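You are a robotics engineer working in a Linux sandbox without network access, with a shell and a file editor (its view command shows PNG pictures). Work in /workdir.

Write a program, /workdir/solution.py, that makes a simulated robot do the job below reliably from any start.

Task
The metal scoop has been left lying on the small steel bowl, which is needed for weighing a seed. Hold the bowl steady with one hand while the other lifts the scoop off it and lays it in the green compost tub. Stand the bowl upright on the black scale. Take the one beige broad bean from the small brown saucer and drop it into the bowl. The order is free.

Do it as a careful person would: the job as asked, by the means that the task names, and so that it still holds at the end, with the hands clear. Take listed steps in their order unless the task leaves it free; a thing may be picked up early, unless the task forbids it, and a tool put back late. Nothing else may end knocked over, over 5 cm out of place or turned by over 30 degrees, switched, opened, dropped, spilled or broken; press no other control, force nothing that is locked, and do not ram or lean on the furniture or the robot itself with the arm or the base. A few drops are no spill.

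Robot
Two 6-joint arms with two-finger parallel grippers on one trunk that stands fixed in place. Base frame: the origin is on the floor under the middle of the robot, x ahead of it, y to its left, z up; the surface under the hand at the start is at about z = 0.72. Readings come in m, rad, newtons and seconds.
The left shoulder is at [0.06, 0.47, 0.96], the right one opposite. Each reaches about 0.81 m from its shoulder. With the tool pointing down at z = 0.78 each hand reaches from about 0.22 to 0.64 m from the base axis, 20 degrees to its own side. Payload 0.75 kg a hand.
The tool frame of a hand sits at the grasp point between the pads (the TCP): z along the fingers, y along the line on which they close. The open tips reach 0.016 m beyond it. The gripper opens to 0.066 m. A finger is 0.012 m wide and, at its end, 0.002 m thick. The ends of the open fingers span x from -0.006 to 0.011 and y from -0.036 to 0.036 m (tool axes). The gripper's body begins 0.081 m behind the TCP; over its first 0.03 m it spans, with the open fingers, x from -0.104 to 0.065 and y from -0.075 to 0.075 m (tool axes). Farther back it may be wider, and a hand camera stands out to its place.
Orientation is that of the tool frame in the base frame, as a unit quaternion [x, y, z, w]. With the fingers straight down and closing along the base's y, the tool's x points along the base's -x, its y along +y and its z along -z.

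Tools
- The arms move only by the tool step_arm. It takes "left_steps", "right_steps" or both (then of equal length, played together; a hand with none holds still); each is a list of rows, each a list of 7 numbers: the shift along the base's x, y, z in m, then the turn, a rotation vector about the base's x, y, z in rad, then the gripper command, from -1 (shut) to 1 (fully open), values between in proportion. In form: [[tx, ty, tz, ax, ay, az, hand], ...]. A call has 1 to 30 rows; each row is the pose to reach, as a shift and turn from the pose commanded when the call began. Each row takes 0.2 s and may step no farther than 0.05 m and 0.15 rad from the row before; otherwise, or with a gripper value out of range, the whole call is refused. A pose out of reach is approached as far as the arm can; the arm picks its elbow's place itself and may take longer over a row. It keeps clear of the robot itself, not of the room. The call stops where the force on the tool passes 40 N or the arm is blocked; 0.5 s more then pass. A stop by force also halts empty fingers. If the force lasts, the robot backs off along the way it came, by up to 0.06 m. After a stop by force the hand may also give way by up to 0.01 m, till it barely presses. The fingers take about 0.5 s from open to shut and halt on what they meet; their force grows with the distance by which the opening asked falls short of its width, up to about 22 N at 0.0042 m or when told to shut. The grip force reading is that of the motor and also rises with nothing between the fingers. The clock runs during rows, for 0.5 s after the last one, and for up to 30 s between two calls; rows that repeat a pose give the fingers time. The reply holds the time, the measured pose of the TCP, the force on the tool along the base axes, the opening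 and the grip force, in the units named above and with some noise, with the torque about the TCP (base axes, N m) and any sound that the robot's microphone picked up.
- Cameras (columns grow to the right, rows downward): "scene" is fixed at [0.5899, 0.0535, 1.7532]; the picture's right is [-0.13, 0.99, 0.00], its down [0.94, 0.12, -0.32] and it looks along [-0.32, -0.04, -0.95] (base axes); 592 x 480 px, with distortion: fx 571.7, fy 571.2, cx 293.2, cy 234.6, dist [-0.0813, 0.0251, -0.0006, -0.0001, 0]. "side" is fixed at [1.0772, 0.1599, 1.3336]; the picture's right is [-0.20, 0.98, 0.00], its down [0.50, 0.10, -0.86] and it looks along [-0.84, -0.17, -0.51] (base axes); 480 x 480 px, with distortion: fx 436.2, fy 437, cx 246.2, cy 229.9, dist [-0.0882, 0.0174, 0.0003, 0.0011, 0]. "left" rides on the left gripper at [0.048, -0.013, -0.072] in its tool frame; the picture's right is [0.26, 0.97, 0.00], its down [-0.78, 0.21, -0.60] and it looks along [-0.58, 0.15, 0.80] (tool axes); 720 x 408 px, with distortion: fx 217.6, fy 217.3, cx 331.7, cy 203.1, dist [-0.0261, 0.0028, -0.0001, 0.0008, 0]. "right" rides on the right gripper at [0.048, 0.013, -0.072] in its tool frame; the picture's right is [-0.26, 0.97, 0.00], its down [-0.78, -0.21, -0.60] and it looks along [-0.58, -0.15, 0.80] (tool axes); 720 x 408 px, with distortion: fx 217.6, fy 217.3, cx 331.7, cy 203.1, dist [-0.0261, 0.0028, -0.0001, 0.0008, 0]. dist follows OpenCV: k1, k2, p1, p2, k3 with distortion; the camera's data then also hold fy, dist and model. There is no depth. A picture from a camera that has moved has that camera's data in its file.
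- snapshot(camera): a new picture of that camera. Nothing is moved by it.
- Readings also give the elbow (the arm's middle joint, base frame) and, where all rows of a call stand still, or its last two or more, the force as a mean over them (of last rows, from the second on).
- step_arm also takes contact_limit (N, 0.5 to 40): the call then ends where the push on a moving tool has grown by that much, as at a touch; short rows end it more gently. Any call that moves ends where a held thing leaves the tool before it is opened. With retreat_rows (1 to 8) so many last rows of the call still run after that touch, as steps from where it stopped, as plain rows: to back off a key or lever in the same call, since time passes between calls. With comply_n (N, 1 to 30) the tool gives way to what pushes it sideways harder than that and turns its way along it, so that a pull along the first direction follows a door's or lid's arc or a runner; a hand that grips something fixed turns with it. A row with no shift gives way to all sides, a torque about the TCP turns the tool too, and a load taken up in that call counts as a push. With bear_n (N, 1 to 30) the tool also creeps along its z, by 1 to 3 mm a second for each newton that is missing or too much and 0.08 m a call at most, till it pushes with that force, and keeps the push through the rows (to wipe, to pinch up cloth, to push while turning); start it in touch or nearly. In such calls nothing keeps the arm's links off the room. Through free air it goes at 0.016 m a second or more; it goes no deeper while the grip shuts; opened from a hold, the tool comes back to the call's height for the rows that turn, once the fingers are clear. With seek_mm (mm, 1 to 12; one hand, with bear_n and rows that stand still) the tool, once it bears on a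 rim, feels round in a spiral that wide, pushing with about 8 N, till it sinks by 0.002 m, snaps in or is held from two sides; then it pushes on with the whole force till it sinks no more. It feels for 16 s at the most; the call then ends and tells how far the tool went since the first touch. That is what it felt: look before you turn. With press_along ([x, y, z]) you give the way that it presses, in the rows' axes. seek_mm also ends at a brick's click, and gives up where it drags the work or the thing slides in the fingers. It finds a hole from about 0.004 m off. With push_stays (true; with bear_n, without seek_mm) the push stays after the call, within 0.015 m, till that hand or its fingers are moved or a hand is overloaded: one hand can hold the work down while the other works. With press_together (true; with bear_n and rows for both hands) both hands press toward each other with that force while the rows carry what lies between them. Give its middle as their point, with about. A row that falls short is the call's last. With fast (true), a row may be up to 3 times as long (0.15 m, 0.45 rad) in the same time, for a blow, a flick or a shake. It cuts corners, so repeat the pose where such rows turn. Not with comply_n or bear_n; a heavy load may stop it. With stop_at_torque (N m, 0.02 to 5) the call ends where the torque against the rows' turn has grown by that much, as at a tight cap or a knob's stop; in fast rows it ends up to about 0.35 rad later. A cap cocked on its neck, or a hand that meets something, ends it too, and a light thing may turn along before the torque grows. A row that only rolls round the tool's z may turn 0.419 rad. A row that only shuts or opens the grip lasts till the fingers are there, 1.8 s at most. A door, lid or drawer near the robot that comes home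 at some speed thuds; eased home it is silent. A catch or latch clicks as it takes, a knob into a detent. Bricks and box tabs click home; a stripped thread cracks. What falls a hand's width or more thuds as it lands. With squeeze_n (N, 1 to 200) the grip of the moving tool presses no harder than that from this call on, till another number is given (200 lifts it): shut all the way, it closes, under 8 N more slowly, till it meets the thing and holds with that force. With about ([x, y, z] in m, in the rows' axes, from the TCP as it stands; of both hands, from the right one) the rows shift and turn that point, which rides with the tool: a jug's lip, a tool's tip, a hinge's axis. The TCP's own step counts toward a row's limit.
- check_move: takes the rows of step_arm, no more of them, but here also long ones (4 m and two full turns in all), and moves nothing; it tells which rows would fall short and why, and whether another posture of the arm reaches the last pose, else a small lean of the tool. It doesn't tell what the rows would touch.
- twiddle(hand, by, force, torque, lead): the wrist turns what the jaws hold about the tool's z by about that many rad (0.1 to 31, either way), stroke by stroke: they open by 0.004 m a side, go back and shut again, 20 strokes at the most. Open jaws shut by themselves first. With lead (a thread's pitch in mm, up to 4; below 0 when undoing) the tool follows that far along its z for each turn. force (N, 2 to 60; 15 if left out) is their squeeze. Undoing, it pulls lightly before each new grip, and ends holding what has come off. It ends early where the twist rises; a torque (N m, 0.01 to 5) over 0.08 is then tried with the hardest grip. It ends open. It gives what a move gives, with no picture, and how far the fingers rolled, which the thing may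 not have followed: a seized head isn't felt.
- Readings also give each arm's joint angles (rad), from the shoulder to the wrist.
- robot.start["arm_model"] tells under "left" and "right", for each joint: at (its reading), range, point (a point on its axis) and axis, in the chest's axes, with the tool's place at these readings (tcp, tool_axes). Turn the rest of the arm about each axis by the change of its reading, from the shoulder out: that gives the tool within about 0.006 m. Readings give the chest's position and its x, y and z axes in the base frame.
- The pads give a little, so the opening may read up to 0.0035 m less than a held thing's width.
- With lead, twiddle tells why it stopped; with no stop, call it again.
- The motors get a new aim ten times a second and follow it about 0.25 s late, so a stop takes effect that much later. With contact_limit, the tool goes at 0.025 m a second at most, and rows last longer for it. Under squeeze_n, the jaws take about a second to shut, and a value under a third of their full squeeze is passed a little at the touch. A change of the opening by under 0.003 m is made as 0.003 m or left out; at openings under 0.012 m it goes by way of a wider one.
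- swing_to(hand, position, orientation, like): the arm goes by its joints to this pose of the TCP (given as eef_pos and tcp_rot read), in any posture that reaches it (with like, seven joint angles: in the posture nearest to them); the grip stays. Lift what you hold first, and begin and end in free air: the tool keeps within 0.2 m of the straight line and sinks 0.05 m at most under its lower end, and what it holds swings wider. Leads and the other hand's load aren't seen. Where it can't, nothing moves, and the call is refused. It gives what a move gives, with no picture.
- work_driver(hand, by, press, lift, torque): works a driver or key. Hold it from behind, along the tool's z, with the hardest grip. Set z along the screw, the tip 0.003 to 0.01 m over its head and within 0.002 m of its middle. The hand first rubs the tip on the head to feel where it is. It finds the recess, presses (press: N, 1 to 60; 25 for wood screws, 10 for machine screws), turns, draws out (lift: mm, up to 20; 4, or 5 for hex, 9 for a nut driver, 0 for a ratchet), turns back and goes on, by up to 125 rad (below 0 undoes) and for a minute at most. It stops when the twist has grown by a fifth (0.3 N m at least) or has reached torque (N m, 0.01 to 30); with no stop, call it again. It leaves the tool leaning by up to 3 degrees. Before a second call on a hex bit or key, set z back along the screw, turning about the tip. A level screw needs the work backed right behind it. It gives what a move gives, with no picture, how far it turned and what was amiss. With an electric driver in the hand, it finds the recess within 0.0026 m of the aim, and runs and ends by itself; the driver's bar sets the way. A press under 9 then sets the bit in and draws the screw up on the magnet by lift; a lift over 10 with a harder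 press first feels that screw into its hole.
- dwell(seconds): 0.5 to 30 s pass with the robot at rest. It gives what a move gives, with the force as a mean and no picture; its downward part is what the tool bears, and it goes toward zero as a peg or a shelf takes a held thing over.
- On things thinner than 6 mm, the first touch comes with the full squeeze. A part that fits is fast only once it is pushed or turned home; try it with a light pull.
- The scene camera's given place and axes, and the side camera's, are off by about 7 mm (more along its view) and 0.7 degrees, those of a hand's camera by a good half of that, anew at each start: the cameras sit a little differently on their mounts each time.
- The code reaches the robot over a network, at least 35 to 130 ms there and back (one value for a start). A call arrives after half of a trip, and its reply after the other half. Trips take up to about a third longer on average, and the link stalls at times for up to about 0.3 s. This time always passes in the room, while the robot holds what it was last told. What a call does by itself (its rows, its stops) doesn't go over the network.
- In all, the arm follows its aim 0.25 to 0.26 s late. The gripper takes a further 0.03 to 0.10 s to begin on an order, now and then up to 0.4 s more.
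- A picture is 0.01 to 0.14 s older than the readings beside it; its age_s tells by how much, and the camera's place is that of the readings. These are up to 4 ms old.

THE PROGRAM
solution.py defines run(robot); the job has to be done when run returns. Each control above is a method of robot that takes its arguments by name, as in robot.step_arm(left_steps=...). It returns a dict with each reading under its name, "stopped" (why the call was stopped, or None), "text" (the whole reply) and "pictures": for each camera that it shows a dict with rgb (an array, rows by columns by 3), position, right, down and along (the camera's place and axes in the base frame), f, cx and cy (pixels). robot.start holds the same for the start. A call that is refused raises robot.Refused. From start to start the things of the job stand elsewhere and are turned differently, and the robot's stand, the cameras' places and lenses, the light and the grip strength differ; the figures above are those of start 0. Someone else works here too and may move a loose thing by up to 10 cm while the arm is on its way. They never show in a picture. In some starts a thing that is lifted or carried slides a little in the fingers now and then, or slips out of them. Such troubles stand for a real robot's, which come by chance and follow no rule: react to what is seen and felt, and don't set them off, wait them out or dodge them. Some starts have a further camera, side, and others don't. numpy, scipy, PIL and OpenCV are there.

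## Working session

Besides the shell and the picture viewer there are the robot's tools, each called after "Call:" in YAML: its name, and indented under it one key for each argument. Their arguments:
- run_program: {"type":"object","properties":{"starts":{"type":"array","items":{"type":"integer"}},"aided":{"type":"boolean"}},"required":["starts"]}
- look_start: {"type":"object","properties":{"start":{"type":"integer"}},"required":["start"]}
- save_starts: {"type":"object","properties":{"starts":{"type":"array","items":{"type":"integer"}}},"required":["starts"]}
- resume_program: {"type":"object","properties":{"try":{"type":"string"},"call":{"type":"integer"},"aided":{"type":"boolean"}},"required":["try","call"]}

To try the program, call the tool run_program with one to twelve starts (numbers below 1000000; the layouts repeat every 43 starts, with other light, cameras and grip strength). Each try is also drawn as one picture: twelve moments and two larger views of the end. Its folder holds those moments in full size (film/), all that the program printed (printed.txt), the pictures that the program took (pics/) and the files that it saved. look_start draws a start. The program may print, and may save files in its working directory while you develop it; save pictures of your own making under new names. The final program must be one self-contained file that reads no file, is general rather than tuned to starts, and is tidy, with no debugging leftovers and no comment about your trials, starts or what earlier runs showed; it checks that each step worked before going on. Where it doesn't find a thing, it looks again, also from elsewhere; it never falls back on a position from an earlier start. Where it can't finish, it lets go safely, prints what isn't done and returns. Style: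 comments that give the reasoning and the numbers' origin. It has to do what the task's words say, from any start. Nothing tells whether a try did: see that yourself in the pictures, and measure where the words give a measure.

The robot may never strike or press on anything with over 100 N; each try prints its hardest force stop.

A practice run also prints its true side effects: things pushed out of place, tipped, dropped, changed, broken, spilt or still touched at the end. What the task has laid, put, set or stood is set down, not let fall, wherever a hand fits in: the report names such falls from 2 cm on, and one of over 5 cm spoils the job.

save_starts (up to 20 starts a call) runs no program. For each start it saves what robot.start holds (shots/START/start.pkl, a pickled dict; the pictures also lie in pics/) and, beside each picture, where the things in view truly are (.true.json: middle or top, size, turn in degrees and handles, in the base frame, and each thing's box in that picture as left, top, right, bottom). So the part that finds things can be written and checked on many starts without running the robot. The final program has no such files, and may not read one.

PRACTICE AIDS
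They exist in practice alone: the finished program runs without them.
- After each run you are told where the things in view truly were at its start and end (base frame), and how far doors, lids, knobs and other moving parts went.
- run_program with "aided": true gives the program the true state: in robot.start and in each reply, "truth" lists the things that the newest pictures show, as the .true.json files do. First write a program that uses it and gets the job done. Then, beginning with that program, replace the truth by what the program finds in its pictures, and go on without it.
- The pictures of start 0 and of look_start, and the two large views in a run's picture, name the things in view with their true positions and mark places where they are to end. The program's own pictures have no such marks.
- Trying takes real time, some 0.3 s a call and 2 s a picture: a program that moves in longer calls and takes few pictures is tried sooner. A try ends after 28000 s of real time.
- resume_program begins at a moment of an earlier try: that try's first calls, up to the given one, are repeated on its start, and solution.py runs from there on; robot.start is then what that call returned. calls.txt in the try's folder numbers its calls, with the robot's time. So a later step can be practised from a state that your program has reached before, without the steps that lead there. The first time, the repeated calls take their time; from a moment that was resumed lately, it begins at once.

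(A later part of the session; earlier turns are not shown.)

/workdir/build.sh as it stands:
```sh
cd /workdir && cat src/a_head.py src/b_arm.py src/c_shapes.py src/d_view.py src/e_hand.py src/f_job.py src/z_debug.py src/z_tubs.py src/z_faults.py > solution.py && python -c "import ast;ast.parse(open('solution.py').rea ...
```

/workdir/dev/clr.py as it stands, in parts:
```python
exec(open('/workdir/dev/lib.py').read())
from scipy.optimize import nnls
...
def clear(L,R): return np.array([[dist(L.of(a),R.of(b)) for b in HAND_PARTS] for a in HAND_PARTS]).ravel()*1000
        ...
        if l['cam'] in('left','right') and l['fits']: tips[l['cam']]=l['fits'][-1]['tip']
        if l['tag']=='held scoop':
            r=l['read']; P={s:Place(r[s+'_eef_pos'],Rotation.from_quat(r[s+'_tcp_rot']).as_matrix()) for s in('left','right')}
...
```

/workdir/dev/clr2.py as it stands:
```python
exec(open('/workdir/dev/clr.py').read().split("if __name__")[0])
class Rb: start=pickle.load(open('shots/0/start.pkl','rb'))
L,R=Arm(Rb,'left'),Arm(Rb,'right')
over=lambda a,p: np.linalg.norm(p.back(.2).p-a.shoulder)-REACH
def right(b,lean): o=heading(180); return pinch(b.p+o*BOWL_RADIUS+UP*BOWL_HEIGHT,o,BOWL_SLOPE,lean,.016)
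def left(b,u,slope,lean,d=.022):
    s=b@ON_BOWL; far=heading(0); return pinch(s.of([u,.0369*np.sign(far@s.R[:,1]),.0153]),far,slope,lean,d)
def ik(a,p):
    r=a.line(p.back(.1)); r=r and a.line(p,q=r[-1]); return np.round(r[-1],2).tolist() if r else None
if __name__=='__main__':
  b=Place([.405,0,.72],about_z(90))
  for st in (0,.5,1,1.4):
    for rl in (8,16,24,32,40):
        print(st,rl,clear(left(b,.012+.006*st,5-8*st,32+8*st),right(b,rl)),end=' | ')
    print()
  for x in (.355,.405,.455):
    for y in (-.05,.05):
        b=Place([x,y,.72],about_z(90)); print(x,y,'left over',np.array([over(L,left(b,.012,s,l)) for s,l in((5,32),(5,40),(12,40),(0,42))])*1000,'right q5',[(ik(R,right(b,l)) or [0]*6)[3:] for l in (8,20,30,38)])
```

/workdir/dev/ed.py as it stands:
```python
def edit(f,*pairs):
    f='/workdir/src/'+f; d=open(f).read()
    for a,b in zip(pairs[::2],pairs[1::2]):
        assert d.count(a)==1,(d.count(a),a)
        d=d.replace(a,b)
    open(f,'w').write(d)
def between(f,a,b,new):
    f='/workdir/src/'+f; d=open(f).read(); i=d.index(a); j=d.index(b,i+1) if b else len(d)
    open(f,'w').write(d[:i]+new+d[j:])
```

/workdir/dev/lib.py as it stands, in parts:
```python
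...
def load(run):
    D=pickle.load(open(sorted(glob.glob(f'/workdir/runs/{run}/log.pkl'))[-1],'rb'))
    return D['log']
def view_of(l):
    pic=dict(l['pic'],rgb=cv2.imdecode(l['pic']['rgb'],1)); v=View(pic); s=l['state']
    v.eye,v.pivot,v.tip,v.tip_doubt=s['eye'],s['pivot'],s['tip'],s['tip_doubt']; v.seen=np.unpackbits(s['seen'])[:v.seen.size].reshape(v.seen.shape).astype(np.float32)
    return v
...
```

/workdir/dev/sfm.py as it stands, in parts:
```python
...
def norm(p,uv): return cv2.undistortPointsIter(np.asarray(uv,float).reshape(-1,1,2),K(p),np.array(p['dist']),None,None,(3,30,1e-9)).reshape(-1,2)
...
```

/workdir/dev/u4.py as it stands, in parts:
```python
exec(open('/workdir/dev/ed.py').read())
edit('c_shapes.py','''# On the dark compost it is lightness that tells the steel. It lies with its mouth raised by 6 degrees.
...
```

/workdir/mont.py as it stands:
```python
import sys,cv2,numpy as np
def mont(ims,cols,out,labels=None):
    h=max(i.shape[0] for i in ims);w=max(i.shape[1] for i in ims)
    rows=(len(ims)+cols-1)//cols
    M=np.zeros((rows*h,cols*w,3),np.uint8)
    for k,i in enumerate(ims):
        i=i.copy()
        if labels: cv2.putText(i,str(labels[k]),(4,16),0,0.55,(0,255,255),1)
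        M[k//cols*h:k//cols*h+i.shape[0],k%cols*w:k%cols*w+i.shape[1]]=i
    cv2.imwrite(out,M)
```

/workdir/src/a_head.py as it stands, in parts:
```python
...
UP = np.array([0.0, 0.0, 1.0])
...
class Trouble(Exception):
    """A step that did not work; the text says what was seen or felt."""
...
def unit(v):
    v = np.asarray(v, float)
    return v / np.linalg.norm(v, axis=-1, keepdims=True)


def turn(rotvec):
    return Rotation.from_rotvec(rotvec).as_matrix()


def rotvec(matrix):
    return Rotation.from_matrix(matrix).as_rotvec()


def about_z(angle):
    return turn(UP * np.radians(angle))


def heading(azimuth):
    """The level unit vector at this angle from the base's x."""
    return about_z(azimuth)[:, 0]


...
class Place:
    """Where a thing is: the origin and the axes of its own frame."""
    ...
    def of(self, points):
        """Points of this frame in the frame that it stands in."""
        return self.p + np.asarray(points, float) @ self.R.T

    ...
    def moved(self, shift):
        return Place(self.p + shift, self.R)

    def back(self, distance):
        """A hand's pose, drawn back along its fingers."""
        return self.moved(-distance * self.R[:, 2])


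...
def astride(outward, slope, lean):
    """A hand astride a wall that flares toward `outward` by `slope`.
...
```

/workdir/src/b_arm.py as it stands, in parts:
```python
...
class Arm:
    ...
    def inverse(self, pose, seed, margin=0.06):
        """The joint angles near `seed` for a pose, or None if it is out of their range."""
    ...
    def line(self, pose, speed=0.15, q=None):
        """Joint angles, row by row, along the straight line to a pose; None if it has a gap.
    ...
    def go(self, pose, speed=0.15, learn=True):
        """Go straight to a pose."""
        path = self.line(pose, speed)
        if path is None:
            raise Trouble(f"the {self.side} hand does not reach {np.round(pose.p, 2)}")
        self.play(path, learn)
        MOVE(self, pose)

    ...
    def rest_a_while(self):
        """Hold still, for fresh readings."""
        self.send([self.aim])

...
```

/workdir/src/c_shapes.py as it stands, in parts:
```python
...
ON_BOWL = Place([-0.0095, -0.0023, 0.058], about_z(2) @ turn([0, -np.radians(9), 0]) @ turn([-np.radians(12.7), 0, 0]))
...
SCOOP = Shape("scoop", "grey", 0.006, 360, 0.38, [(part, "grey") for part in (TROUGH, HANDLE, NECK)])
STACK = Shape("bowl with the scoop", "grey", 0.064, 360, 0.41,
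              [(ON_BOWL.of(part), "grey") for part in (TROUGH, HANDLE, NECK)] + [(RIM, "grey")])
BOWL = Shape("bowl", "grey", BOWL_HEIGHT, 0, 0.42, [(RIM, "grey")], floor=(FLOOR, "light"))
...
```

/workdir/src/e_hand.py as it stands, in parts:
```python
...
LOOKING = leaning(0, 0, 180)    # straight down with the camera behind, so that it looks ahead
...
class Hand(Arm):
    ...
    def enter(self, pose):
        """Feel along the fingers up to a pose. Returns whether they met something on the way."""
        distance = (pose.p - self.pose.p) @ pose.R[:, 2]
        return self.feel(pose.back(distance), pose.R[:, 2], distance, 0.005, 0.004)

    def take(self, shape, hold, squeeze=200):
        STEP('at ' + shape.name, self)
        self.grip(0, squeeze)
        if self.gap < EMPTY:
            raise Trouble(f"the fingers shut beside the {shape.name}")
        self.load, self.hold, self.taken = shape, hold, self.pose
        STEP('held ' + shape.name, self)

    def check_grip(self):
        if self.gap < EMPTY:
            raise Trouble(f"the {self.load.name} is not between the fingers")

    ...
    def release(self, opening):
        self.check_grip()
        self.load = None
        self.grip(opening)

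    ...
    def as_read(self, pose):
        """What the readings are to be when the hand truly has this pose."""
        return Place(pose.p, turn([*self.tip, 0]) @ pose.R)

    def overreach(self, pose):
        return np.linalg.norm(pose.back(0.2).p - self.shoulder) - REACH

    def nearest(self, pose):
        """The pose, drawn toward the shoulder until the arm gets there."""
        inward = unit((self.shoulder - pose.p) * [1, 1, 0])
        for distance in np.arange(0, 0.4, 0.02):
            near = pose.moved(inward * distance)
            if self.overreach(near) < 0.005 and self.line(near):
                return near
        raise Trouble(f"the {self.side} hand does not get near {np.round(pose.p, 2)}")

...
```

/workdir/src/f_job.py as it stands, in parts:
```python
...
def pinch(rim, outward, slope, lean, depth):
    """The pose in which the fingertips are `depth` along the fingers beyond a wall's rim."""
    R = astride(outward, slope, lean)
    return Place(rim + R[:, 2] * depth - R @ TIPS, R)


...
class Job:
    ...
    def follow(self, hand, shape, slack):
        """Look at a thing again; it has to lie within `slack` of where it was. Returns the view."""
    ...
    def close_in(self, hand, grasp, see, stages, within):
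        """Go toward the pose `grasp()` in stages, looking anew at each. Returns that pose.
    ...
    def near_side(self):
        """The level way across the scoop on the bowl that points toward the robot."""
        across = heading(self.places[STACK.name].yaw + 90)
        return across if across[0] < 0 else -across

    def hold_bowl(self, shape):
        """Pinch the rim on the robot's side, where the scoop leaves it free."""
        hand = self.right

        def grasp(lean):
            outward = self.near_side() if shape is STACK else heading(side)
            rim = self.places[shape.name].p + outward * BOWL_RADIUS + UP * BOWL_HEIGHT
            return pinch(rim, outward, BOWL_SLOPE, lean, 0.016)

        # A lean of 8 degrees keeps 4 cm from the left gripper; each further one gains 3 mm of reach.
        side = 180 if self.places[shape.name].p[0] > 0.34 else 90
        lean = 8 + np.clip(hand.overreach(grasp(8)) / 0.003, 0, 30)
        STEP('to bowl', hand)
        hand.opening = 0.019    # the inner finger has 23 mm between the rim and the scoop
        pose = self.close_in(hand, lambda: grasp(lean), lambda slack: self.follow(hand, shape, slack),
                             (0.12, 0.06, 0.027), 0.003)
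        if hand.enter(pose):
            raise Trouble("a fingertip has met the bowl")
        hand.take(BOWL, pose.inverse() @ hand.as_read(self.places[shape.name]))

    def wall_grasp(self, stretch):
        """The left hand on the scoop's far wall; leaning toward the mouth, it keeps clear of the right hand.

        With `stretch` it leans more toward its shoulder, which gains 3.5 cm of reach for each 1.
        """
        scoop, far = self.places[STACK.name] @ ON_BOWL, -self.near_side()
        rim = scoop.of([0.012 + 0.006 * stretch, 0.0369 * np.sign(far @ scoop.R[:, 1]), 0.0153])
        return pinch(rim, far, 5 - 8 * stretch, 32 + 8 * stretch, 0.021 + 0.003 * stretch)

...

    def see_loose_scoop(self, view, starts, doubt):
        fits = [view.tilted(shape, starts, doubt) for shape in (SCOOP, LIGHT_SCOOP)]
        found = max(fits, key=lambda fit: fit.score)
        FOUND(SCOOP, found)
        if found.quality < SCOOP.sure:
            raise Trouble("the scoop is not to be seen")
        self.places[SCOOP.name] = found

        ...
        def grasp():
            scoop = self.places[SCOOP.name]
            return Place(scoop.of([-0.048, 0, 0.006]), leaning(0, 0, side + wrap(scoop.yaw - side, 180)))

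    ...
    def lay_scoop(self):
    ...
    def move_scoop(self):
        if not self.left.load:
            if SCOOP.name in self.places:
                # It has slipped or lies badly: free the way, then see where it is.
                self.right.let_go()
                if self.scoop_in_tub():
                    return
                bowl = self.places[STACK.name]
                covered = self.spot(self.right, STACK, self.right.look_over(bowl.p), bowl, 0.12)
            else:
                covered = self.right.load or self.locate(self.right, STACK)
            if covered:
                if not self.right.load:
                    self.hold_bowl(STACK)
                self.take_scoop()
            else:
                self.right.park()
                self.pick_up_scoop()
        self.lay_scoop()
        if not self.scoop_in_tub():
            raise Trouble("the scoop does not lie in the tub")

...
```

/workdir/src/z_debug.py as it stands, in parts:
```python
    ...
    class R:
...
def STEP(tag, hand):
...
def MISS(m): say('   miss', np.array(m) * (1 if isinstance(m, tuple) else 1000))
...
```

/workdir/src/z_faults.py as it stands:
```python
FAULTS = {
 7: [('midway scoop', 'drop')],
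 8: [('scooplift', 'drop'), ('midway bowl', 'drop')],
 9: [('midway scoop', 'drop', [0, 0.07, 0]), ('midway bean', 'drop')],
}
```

View /workdir/v/a.png

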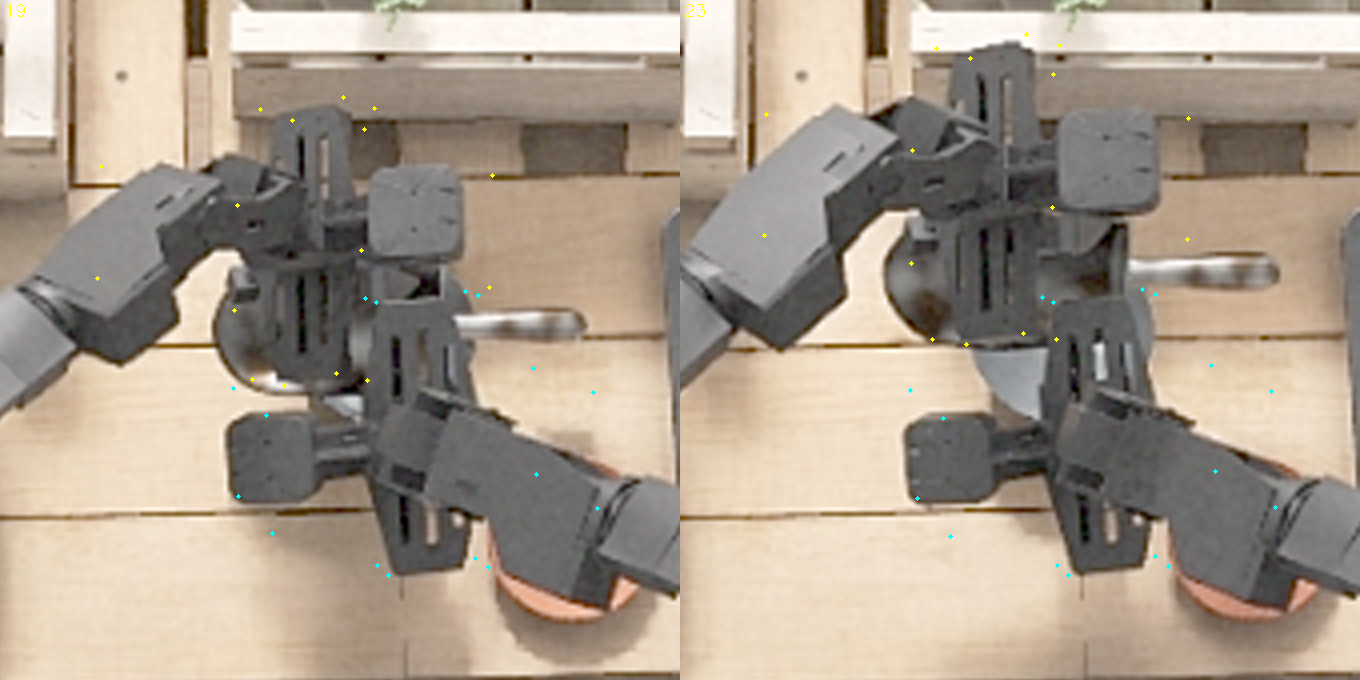

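```bash
cd /workdir && cat > /tmp/h.py <<'E'
exec(open('/workdir/dev/lib.py').read())
def hands(l,z=1.9):
    v=view_of(l); im=v.rgb[...,::-1]; im=(255*(im/255)**.45).astype(np.uint8); im=cv2.resize(im,None,fx=z,fy=z,interpolation=cv2.INTER_CUBIC)
    return im[:,:720]
mont([hands(load(r)[[l['tag'] for l in load(r)].index('held scoop')]) for r in('014_start13','013_start13')],2,'v/a.png',['014','013'])
E
python /tmp/h.py; grep -n -A12 'held scoop' runs/013_start13/out.txt | cut -c1-220
```

```text
49: [15] held scoop left shift [ 5.7 -3.8 -2.2] cq 0.57
50-     gap 3.7 | dish [455. -50. 743.] y-89 t0 | scoop [452. -60. 778.] y-91 t14 | bean [ 330. -150.  727.] y-90 t0 | thought [445.3 -69.5 778.7] y89 pitch 8
51-  l t=69 to [479.9 -50.8 840.8] err [-2.6  0.4 -4.1] deg [0.1 0.4 0. ] way [-1 -1  1 -1  1  1] q [0.77, 0.95, 0.95, 0.63, 0.77, -1.31] Fz -7.9 gap 2.0
52- [16] scooplift left shift [ 5.7 -3.8 -2.2] cq 0.57
53-     gap 2.0 | dish [455. -49. 744.] y-89 t2 | scoop [454. -49. 805.] y-89 t26 | bean [ 330. -150.  727.] y-90 t0 | thought [444.1 -59.3 811.4] y88 pitch 9
54-  l t=71 to [479.9   4.2 885.8] err [-0.1 -0.3  0.8] deg [-0.2  0.3 -0.1] way [-1 -1  1  1  1 -1] q [0.69, 0.74, 1.18, 0.68, 0.8, -1.41] Fz -8.0 gap 1.3
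55- [17] scooplift2 left shift [ 5.7 -3.8 -2.2] cq 0.57
56-     gap 1.3 | dish [455. -49. 744.] y-89 t2 | scoop [456.   5. 854.] y-90 t22 | bean [ 330. -150.  727.] y-90 t0 | thought [446.6  -5.  861.3] y88 pitch 9
57-  l t=73 to [479.8   3.9 909.7] err [ 2.4 -0.1  2. ] deg [-0.  -0.5  0.2] way [-1 -1 -1 -1  1  1] q [0.69, 0.71, 1.15, 0.64, 0.84, -1.36] Fz -10.5 gap 1.3
58-  l t=76 to [437.6 149.7 911.7] err [-2.7  2.6  2.7] deg [ 0.9 -0.1  0.3] way [-1 -1  1  1  1 -1] q [0.49, 0.32, 1.8, 0.84, 0.77, -1.78] Fz -5.5 gap 1.3
59-  l t=80 to [376.5 257.7 909.3] err [-0.3 -5.3  0.3] deg [-0.6  0.3 -1.2] way [ 1 -1  1 -1  1 -1] q [0.42, 0.33, 1.7, 0.36, 1.36, -2.47] Fz -5.5 gap 1.1
60- [18] look left shift [ 5.7 -3.8 -2.2] cq 0.57
61-     TUB [357.7 293.9 720. ] yaw 176 tip [ 2.  -5.5] q 0.00 s 0.00 off [-1.3  4.9 -0. ] trueyaw 178.0
```

View /workdir/v/a.png

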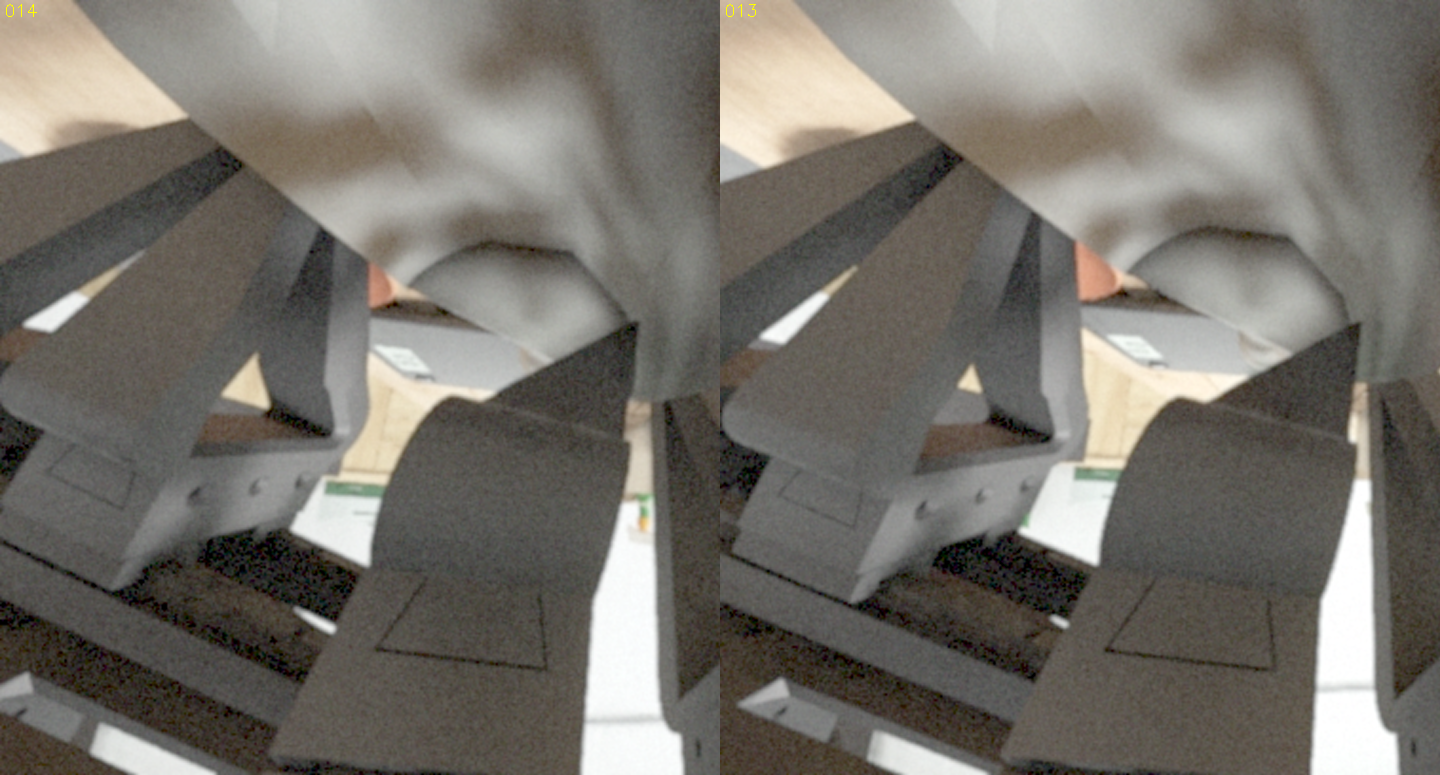

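```bash
cd /workdir && cat > /tmp/h.py <<'E'
exec(open('/workdir/dev/lib.py').read())
for run,a,b in(('014_start13',13,29),('013_start13',11,18),('014_start5',13,22)):
  L=load(run); print(run)
  for i in range(a,b):
    r=L[i]['read']; print(i,L[i]['tag'],'L',np.array(r['left_eef_pos'])*1000,np.array(r['left_force']),np.round(r['left_ft_torque'],2).tolist(),'q3',r['left_joint angles'][3],'R',np.array(r['right_eef_pos'])*1000,np.array(r['right_force']),np.round(r['right_ft_torque'],2).tolist())
E
python /tmp/h.py
```

```text
014_start13
13 held bowl L [ 289.3  350.7 1048.7] [11.4 -7.9  2.2] [-0.08, -0.29, 0.02] q3 1.948 R [400.5 -48.2 760.8] [-10.4 -13.4   5.5] [0.05, -0.02, 0.05]
14 look L [478.   32.  878.7] [-17.7  13.1   1.1] [-0.02, -0.31, 0.16] q3 1.248 R [400.6 -48.2 760.8] [ -9.6 -14.    5.2] [0.06, -0.01, 0.04]
15 look L [473.  -10.5 854.9] [-17.1  15.5   2.7] [0.01, 0.23, -0.08] q3 1.117 R [400.6 -48.2 760.7] [-10.  -13.7   5.6] [0.01, 0.01, 0.06]
16 look L [476.2 -32.7 830.8] [-18.6  18.5   2.3] [-0.19, -0.18, 0.12] q3 1.03 R [400.6 -48.2 760.7] [ -9.4 -13.4   5.4] [0.04, 0.01, 0.01]
17 at scoop L [477.3 -57.8 796.7] [-21.9  21.7   5.2] [-0.21, -0.2, 0.15] q3 0.866 R [400.7 -48.2 760.7] [ -9.7 -13.5   4.9] [0.09, 0.03, -0.02]
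18 held scoop L [476.9 -60.  798.9] [-4.8  6.2  7.2] [0.3, 0.63, -0.18] q3 0.864 R [401.7 -48.6 760.8] [ -8.1 -12.9   5.6] [0.01, 0.24, -0.06]
19 trouble L [473.4 -53.1 801.7] [-10.8  11.6   0.3] [0.1, -0.07, -0.05] q3 0.897 R [398.9 -41.9 763.1] [-3.1 -4.5  2.2] [0.47, -0.3, -0.04]
20 look L [473.4 -53.2 801.9] [-11.8  10.8   0.8] [-0.02, -0.03, -0.1] q3 0.897 R [399.  -42.  763.1] [-3.9 -4.9  1.1] [0.52, -0.37, -0.03]
21 trouble L [475.5 -53.1 803.5] [ 5.4 -5.2  0.2] [0.18, 0.02, -0.06] q3 0.913 R [400.2 -42.6 764.3] [-2.8 -3.4  0.9] [0.15, -0.31, -0.09]
22 look L [475.5 -53.2 803.6] [ 4.7 -5.2 -0.9] [0.01, 0.05, -0.13] q3 0.913 R [400.3 -42.6 764.3] [-3.5 -4.6  0.9] [0.26, -0.38, -0.12]
23 trouble L [476.4 -52.4 893.6] [-20.3  21.5  -4.6] [-0.15, -0.17, 0.05] q3 0.86 R [399.7 -41.2 765.3] [-0.3 -0.7 -0.8] [0.28, -0.04, 0.08]
24 look L [476.4 -52.4 893.5] [-16.4  18.6  -3.4] [-0.02, -0.04, -0.02] q3 0.86 R [399.7 -41.1 765.3] [ 0.  -2.9 -0.3] [0.23, -0.01, 0.04]
25 trouble L [474.9 -49.9 893.4] [-17.   17.2  -2.9] [-0.27, -0.18, 0.14] q3 0.859 R [399.9 -39.9 768. ] [-2.8 -4.4  0.8] [0.32, 0.01, 0.08]
26 trouble L [467.  -44.4 892.2] [-21.9  20.2  -4. ] [-0.22, -0.38, 0.19] q3 0.944 R [396.7 -35.7 768.7] [3.4 6.4 1.6] [-0.46, 0.09, -0.13]
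27 trouble L [465.2 -42.  888.9] [-12.8  11.6  -3.9] [-0.25, -0.09, 0.15] q3 0.979 R [395.7 -34.8 768.9] [ 0.1 -2.  -0.2] [0.27, 0.0, 0.11]
28 trouble L [464.6 -43.6 890.8] [ 8.3 -8.   0.9] [0.12, -0.09, -0.04] q3 0.979 R [396.3 -34.2 769.3] [4.7 9.8 0.7] [-0.34, 0.11, -0.18]
013_start13
11 look L [476.9  39.5 881.1] [-17.1  11.2   1.2] [0.03, -0.29, 0.13] q3 1.302 R [401.1 -45.9 764.9] [-0.6 -1.5  4.5] [-0.24, 0.24, -0.12]
12 look L [473.5  -6.7 858.4] [-15.   13.3   3.4] [0.13, 0.24, -0.15] q3 1.18 R [401.1 -45.9 764.9] [-1.1 -1.3  4.9] [-0.26, 0.25, -0.1]
13 look L [476.  -27.9 830.6] [-12.7  13.1   3.7] [0.13, 0.25, -0.23] q3 1.086 R [401.1 -45.9 764.9] [-0.6 -1.2  4.8] [-0.25, 0.26, -0.15]
14 at scoop L [478.7 -56.5 800.3] [-20.3  19.7   5.5] [-0.16, -0.09, 0.07] q3 0.915 R [401.1 -45.9 764.9] [-0.8 -0.7  4.2] [-0.27, 0.23, -0.15]
15 held scoop L [478.5 -59.6 803.6] [-8.7  7.9  7.4] [0.06, 0.18, 0.11] q3 0.909 R [402.2 -46.2 764.8] [-0.9 -2.9  5.8] [-0.27, 0.38, -0.19]
16 scooplift L [477.3 -50.4 836.7] [ 19.7 -20.5  -7.9] [-0.15, -0.2, 0.22] q3 0.948 R [401.8 -46.  764.7] [-1.2 -1.5  3.9] [-0.08, 0.1, -0.05]
17 scooplift2 L [479.8   3.9 886.6] [ 20.2 -17.3  -8. ] [0.0, -0.23, 0.09] q3 1.182 R [401.8 -46.  764.7] [-0.6 -0.9  3.8] [-0.08, 0.1, -0.05]
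014_start5
13 at bowl L [ 292.2  348.2 1051.3] [ 1.  -0.5 -9.1] [-0.25, -0.38, 0.04] q3 1.939 R [396.5 -45.1 761.4] [-10.5 -12.2   5.8] [-0.39, 0.06, -0.09]
14 held bowl L [ 292.2  348.2 1051.3] [ -0.3  -2.  -10. ] [-0.25, -0.37, 0.0] q3 1.939 R [397.7 -44.8 761.5] [-2.7 -4.4  4.1] [-0.33, 0.29, -0.19]
15 look L [472.7  33.6 877.1] [-17.4  13.7   0.9] [-0.03, -0.42, 0.22] q3 1.251 R [397.7 -44.7 761.5] [-3.8 -3.9  4.1] [-0.32, 0.22, -0.1]
16 look L [475.3 -22.1 856. ] [-19.   16.9   2.8] [0.07, 0.3, -0.13] q3 1.084 R [397.7 -44.7 761.5] [-3.4 -4.   5.1] [-0.31, 0.29, -0.13]
17 look L [479.2 -37.5 830.7] [-20.8  20.5   1.9] [-0.24, -0.29, 0.23] q3 0.977 R [397.8 -44.7 761.5] [-3.9 -5.4  5. ] [-0.32, 0.25, -0.09]
18 look L [479.1 -25.2 833.4] [-18.2  18.3   5.1] [0.15, 0.37, -0.23] q3 1.075 R [397.8 -44.7 761.5] [-3.3 -4.8  5.3] [-0.28, 0.24, -0.14]
19 at scoop L [482.2 -49.3 800.1] [-20.2  20.1   5.6] [0.36, 0.3, -0.3] q3 0.915 R [397.8 -44.7 761.4] [-3.6 -4.9  4.7] [-0.27, 0.28, -0.12]
20 held scoop L [482.5 -54.3 804.9] [-13.3  12.9   7.2] [-0.19, 0.16, 0.23] q3 0.906 R [398.6 -45.  761.5] [-2.6 -5.2  4.4] [-0.23, 0.41, -0.19]
21 scooplift L [478.9 -45.5 838.4] [ 23.9 -23.4  -7.7] [0.0, 0.18, -0.03] q3 0.937 R [398.5 -45.  761.4] [-3.7 -4.8  4.4] [-0.15, 0.15, -0.11]
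```

```bash
cd /workdir && cat > /tmp/h.py <<'E'
exec(open('/workdir/dev/lib.py').read())
L=load('014_start13')
P=lambda i,s: Place(L[i]['read'][s+'_eef_pos'],Rotation.from_quat(L[i]['read'][s+'_tcp_rot']).as_matrix())
for a,b in((17,18),(18,19),(19,21),(21,23)):
  for s in('left','right'):
    A,B=P(a,s),P(b,s); print(a,b,s,(B.p-A.p)*1000,np.degrees(rotvec(B.R@A.R.T)),'dq',(np.array(L[b]['read'][s+'_joint angles'])-L[a]['read'][s+'_joint angles'])*1000)
import glob
for run in sorted(glob.glob('runs/01[1-4]*/log.pkl')):
    L=load(run.split('/')[1]); o=[]
    for l in L:
        if l['tag'] in('at scoop','scooplift'): r=l['read']; o.append((round(float(np.linalg.norm(r['left_force']))),r['left_joint angles'][3]))
    print(run[5:-8],o[:2])
E
python /tmp/h.py
```

```text
17 18 left [-0.4 -2.2  2.2] [-0.8  0.6  0.9] dq [ 2.  0.  0. -2. 12. -6. 14.]
17 18 right [ 1.  -0.4  0.1] [ 0.1  0.  -0.3] dq [-2.  0.  0.  0.  0.  0.  2.]
18 19 left [-3.5  6.9  2.8] [ 1.2  0.5 -0.8] dq [ -3. -26.   0.  33. -12.  16.  -4.]
18 19 right [-2.8  6.7  2.3] [ 0.7 -0.4  0.6] dq [13.  0.  0. -7. -5. -5.  7.]
19 21 left [2.1 0.  1.8] [-0.1 -1.   1. ] dq [  3. -11.   0.  16. -14. -26.  14.]
19 21 right [ 1.3 -0.7  1.2] [-0.1 -0.2 -0. ] dq [-2.  0.  0. -2. -4.  3.  3.]
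21 23 left [ 0.9  0.7 90.1] [ 0.4 -1.5 -0. ] dq [   4. -131.    0.  -53. -105.  147.  124.]
21 23 right [-0.5  1.4  1. ] [-0.4 -0.3  0.7] dq [ 3. -2.  0. -2. -7.  4. -7.]
012_start12 [(18, 1.435), (11, 1.422)]
012_start2 [(20, 1.278), (10, 1.255)]
012_start25 []
012_start3 [(18, 1.408), (10, 1.386)]
012_start5 [(37, 0.649), (11, 0.597)]
012_start6 []
013_start10 [(25, 0.922), (15, 0.925)]
013_start13 [(29, 0.915), (30, 0.948)]
013_start14 [(25, 1.038), (24, 1.066)]
013_start5 [(28, 1.026), (31, 1.038)]
013_start6 [(31, 0.881), (25, 0.915)]
013_start7 [(20, 1.243), (21, 1.255)]
013_start8 [(26, 0.97), (23, 0.977)]
013_start9 [(24, 1.047), (29, 1.061)]
014_start13 [(31, 0.866)]
014_start14 [(23, 1.15), (26, 1.168)]
014_start5 [(29, 0.915), (34, 0.937)]
014_start7 [(21, 1.216), (20, 1.229)]
014_start8 [(31, 0.871)]
014_start9 [(24, 1.012), (25, 1.025)]
```

```bash
cd /workdir
python - <<'E'
exec(open('/workdir/dev/ed.py').read())
between('f_job.py','        # A lean of 8 degrees keeps','        STEP(\'to bowl\'','''        # A lean of 16 degrees keeps 3 cm from the left gripper; more gains reach, less bends the wrist.
        side = 180 if self.places[shape.name].p[0] > 0.34 else 90
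        lean = hand.first_fit((16, 24, 32, 38, 8, 0), grasp, shape)
''')
between('f_job.py','    def wall_grasp(','    def see_loose_scoop','''    def wall_grasp(self, slope):
        """The left hand on the scoop's far wall, leaning toward the mouth as far as its camera lets it."""
        scoop, far = self.places[STACK.name] @ ON_BOWL, -self.near_side()
        rim = scoop.of([0.016, 0.0369 * np.sign(far @ scoop.R[:, 1]), 0.0153])
        return pinch(rim, far, slope, 40, 0.023)

    def draw_bowl(self, shift):
        """Slide the held bowl along the bench, let it settle and grip it anew."""
        hand = self.right
        hand.go(hand.pose.moved(shift + 0.001 * UP), 0.02)
        self.places[STACK.name] = self.places[STACK.name].moved(shift)
        hand.release(0.012)
        hand.take(BOWL, hand.hold)

    def take_scoop(self):
        """Pinch the scoop on the bowl, which the right hand holds."""
        hand = self.left
        hand.opening = 0.026
        hand.go(hand.nearest(hand.as_read(self.wall_grasp(5)).back(0.13)))
        self.follow(hand, STACK, 0.05)

        def short(slope):
            return hand.overreach(hand.as_read(self.wall_grasp(slope))) + 0.005

        # Sloping outward keeps the hands apart, but each degree costs 2 mm of reach.
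        slope = 8 - np.clip(short(8) / 0.002, 0, 6)
        MISS((slope, short(slope) * 1000))
        if short(slope) > 0.005:
            self.draw_bowl(unit((hand.shoulder - self.right.pose.p) * [1, 1, 0]) * short(slope))
        pose = self.close_in(hand, lambda: self.wall_grasp(slope), lambda slack: self.follow(hand, STACK, slack),
                             (0.075, 0.042), 0.004)
        if hand.enter(pose):
            raise Trouble("a fingertip has met the scoop")
        self.right.rest_a_while()
        self.right.check_grip()
        # The wall flares by 21 degrees where it is pinched, so the scoop rolls until it lies along the pads.
        rolled = Place(np.zeros(3), turn([np.radians(slope - 21), 0, 0]))
        hand.take(SCOOP, rolled @ pose.inverse() @ hand.as_read(self.places[STACK.name] @ ON_BOWL))
        self.places[SCOOP.name] = hand.pose @ hand.hold
        # In the tub the hand may lean by 29 degrees, or its camera would meet the rim.
        self.attitude = astride(heading(-90), 5, 29)

    def lift_scoop(self):
        """Up off the bowl, then out from under the right gripper, which hangs 9 cm over the scoop."""
        hand = self.left
        for shift, speed in (([0.0, 0.005, 0.04], 0.05), ([0.01, 0.05, 0.075], 0.1), ([0.0, 0.14, 0.09], 0.12)):
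            if hand.pose.p[1] < hand.taken.p[1] + shift[1] + 0.015:
                hand.go(hand.taken.moved(shift), speed)
                STEP('scooplift', hand)
        hand.check_grip()

''')
edit('f_job.py','''        self.lay_scoop()
''','''        if self.right.load:
            self.lift_scoop()
        self.lay_scoop()
''')
edit('e_hand.py','''    def nearest(self, pose):''','''    def first_fit(self, postures, grasp, shape):
        """The first of these postures whose pose `grasp(posture)` is in easy reach from 12 cm off."""
        for posture in postures:
            pose = self.as_read(grasp(posture))
            there = self.overreach(pose) < 0 and self.line(pose.back(0.12))
            path = there and self.line(pose, q=there[-1])
            # A wrist that is straighter than 0.25 rad has to spin for every small step.
            if path and path[-1][4] > 0.25:
                return posture
        raise Trouble(f"the {shape.name} lies out of the {self.side} hand's reach")

    def nearest(self, pose):''')
open('/workdir/src/z_faults.py','w').write('FAULTS = {}\n')
E
sh build.sh; cat >> dev/clr2.py <<'E'
E
cat > /tmp/h.py <<'E'
exec(open('/workdir/dev/clr2.py').read().split("if __name__=='__main__':\n  b=")[0])
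b=Place([.405,0,.72],about_z(90))
for s in (2,5,8): print(s,[clear(left(b,.016,s,40,.023),right(b,rl)) for rl in (8,16,24)])
L.q=L.inverse(Place([.29,.35,1.05],LOOKING),L.q); R.q=R.inverse(Place([.33,-.25,1.02],LOOKING),R.q)
for x in (.3,.355,.405,.455,.5):
    for y in (-.15,-.05,.05,.13):
        b=Place([x,y,.72],about_z(90)); print(x,y,round(over(L,left(b,.016,8,40))*1000),ik(L,left(b,.016,8,40)),[(round(over(R,right(b,l))*1000),(ik(R,right(b,l)) or [0]*6)[4]) for l in (0,8,16,24,32)])
E
python /tmp/h.py
```

```text
 1418  8460 70652 solution.py
2 [array([ 9.1, 16.7, 22.3, 61.6]), array([21.4, 19.4, 26.5, 64.1]), array([33. , 22. , 32. , 66.4])]
5 [array([ 9.6, 19.6, 26.3, 64.5]), array([22.2, 22.9, 30.9, 67.5]), array([33.8, 26.1, 36.5, 70.3])]
8 [array([10. , 22.4, 30.2, 67.2]), array([23.1, 26.3, 34.9, 70.8]), array([34.9, 30. , 40.6, 74. ])]
0.3 -0.15 1 [1.03, 1.07, 0.83, 0.65, 0.77, -0.86] [(-230, 0.55), (-255, 0.36), (-280, 0.18), (-302, 0), (-320, 0)]
0.3 -0.05 -82 [0.93, 0.78, 1.44, 0.95, 0.62, -1.31] [(-135, 0.76), (-161, 0.55), (-187, 0.35), (-210, 0.16), (-231, 0.15)]
0.3 0.05 -158 [0.78, 0.59, 1.82, 1.17, 0.61, -1.69] [(-38, 1.03), (-65, 0.8), (-91, 0.58), (-115, 0.35), (-137, 0.14)]
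0.3 0.13 -210 [0.63, 0.48, 2.04, 1.24, 0.66, -1.94] [(40, 0), (13, 1.12), (-13, 0.84), (-38, 0.58), (-60, 0.35)]
0.355 -0.15 31 None [(-207, 0.54), (-231, 0.34), (-253, 0.14), (-272, -0.09), (-288, 0)]
0.355 -0.05 -48 [0.84, 0.88, 1.22, 0.85, 0.74, -1.24] [(-117, 0.76), (-142, 0.55), (-166, 0.34), (-188, 0.13), (-207, 0)]
0.355 0.05 -118 [0.7, 0.68, 1.63, 1.03, 0.71, -1.59] [(-23, 1.05), (-49, 0.82), (-74, 0.59), (-97, 0.36), (-118, 0.14)]
0.355 0.13 -164 [0.55, 0.58, 1.85, 1.09, 0.75, -1.82] [(54, 0), (27, 0), (1, 0.88), (-22, 0.62), (-44, 0.37)]
0.405 -0.15 61 None [(-181, 0.56), (-203, 0.36), (-223, 0.16), (-240, 0.07), (-254, 0)]
0.405 -0.05 -13 [0.78, 1.01, 0.96, 0.77, 0.88, -1.16] [(-95, 0.78), (-119, 0.57), (-142, 0.37), (-162, 0.16), (-179, 0.09)]
0.405 0.05 -78 [0.63, 0.79, 1.41, 0.92, 0.82, -1.5] [(-5, 1.1), (-30, 0.86), (-54, 0.63), (-76, 0.4), (-95, 0.2)]
0.405 0.13 -121 [0.49, 0.68, 1.64, 0.98, 0.84, -1.72] [(69, 0), (43, 0), (19, 0), (-4, 0.68), (-24, 0.44)]
0.455 -0.15 94 None [(-150, 0.59), (-170, 0.4), (-189, 0.22), (-204, 0.14), (-215, 0.26)]
0.455 -0.05 23 None [(-70, 0.82), (-93, 0.62), (-114, 0.42), (-132, 0.24), (-148, 0.17)]
0.455 0.05 -37 [0.58, 0.92, 1.15, 0.83, 0.94, -1.41] [(17, 0), (-8, 0.93), (-30, 0.69), (-51, 0.48), (-69, 0.29)]
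0.455 0.13 -76 [0.44, 0.79, 1.4, 0.89, 0.94, -1.62] [(88, 0), (63, 0), (40, 0), (18, 0), (-1, 0.55)]
0.5 -0.15 125 None [(-120, 0.63), (-139, 0.45), (-155, 0.3), (-169, 0.22), (-179, 0.3)]
0.5 -0.05 58 None [(-44, 0.88), (-65, 0.68), (-85, 0.49), (-102, 0.33), (-116, 0.25)]
0.5 0.05 1 [0.54, 1.08, 0.82, 0.76, 1.08, -1.3] [(39, 0), (16, 0), (-6, 0.78), (-26, 0.57), (-42, 0.39)]
0.5 0.13 -35 [0.41, 0.92, 1.14, 0.81, 1.05, -1.52] [(108, 0), (84, 0), (61, 0), (41, 0), (22, 0)]
```

```bash
cd /workdir && python - <<'E'
exec(open('/workdir/dev/ed.py').read())
edit('f_job.py','''        def short(slope):
            return hand.overreach(hand.as_read(self.wall_grasp(slope))) + 0.005
''','''        def short(slope):
            # At full reach friction alone reads 32 of the 40 N that stop the arm; 12 mm less make it 27.
            return hand.overreach(hand.as_read(self.wall_grasp(slope))) + 0.012
''')
E
sh build.sh; python -c "import ast;ast.parse(open('solution.py').read())"
```

```text
 1419  8482 70758 solution.py
```

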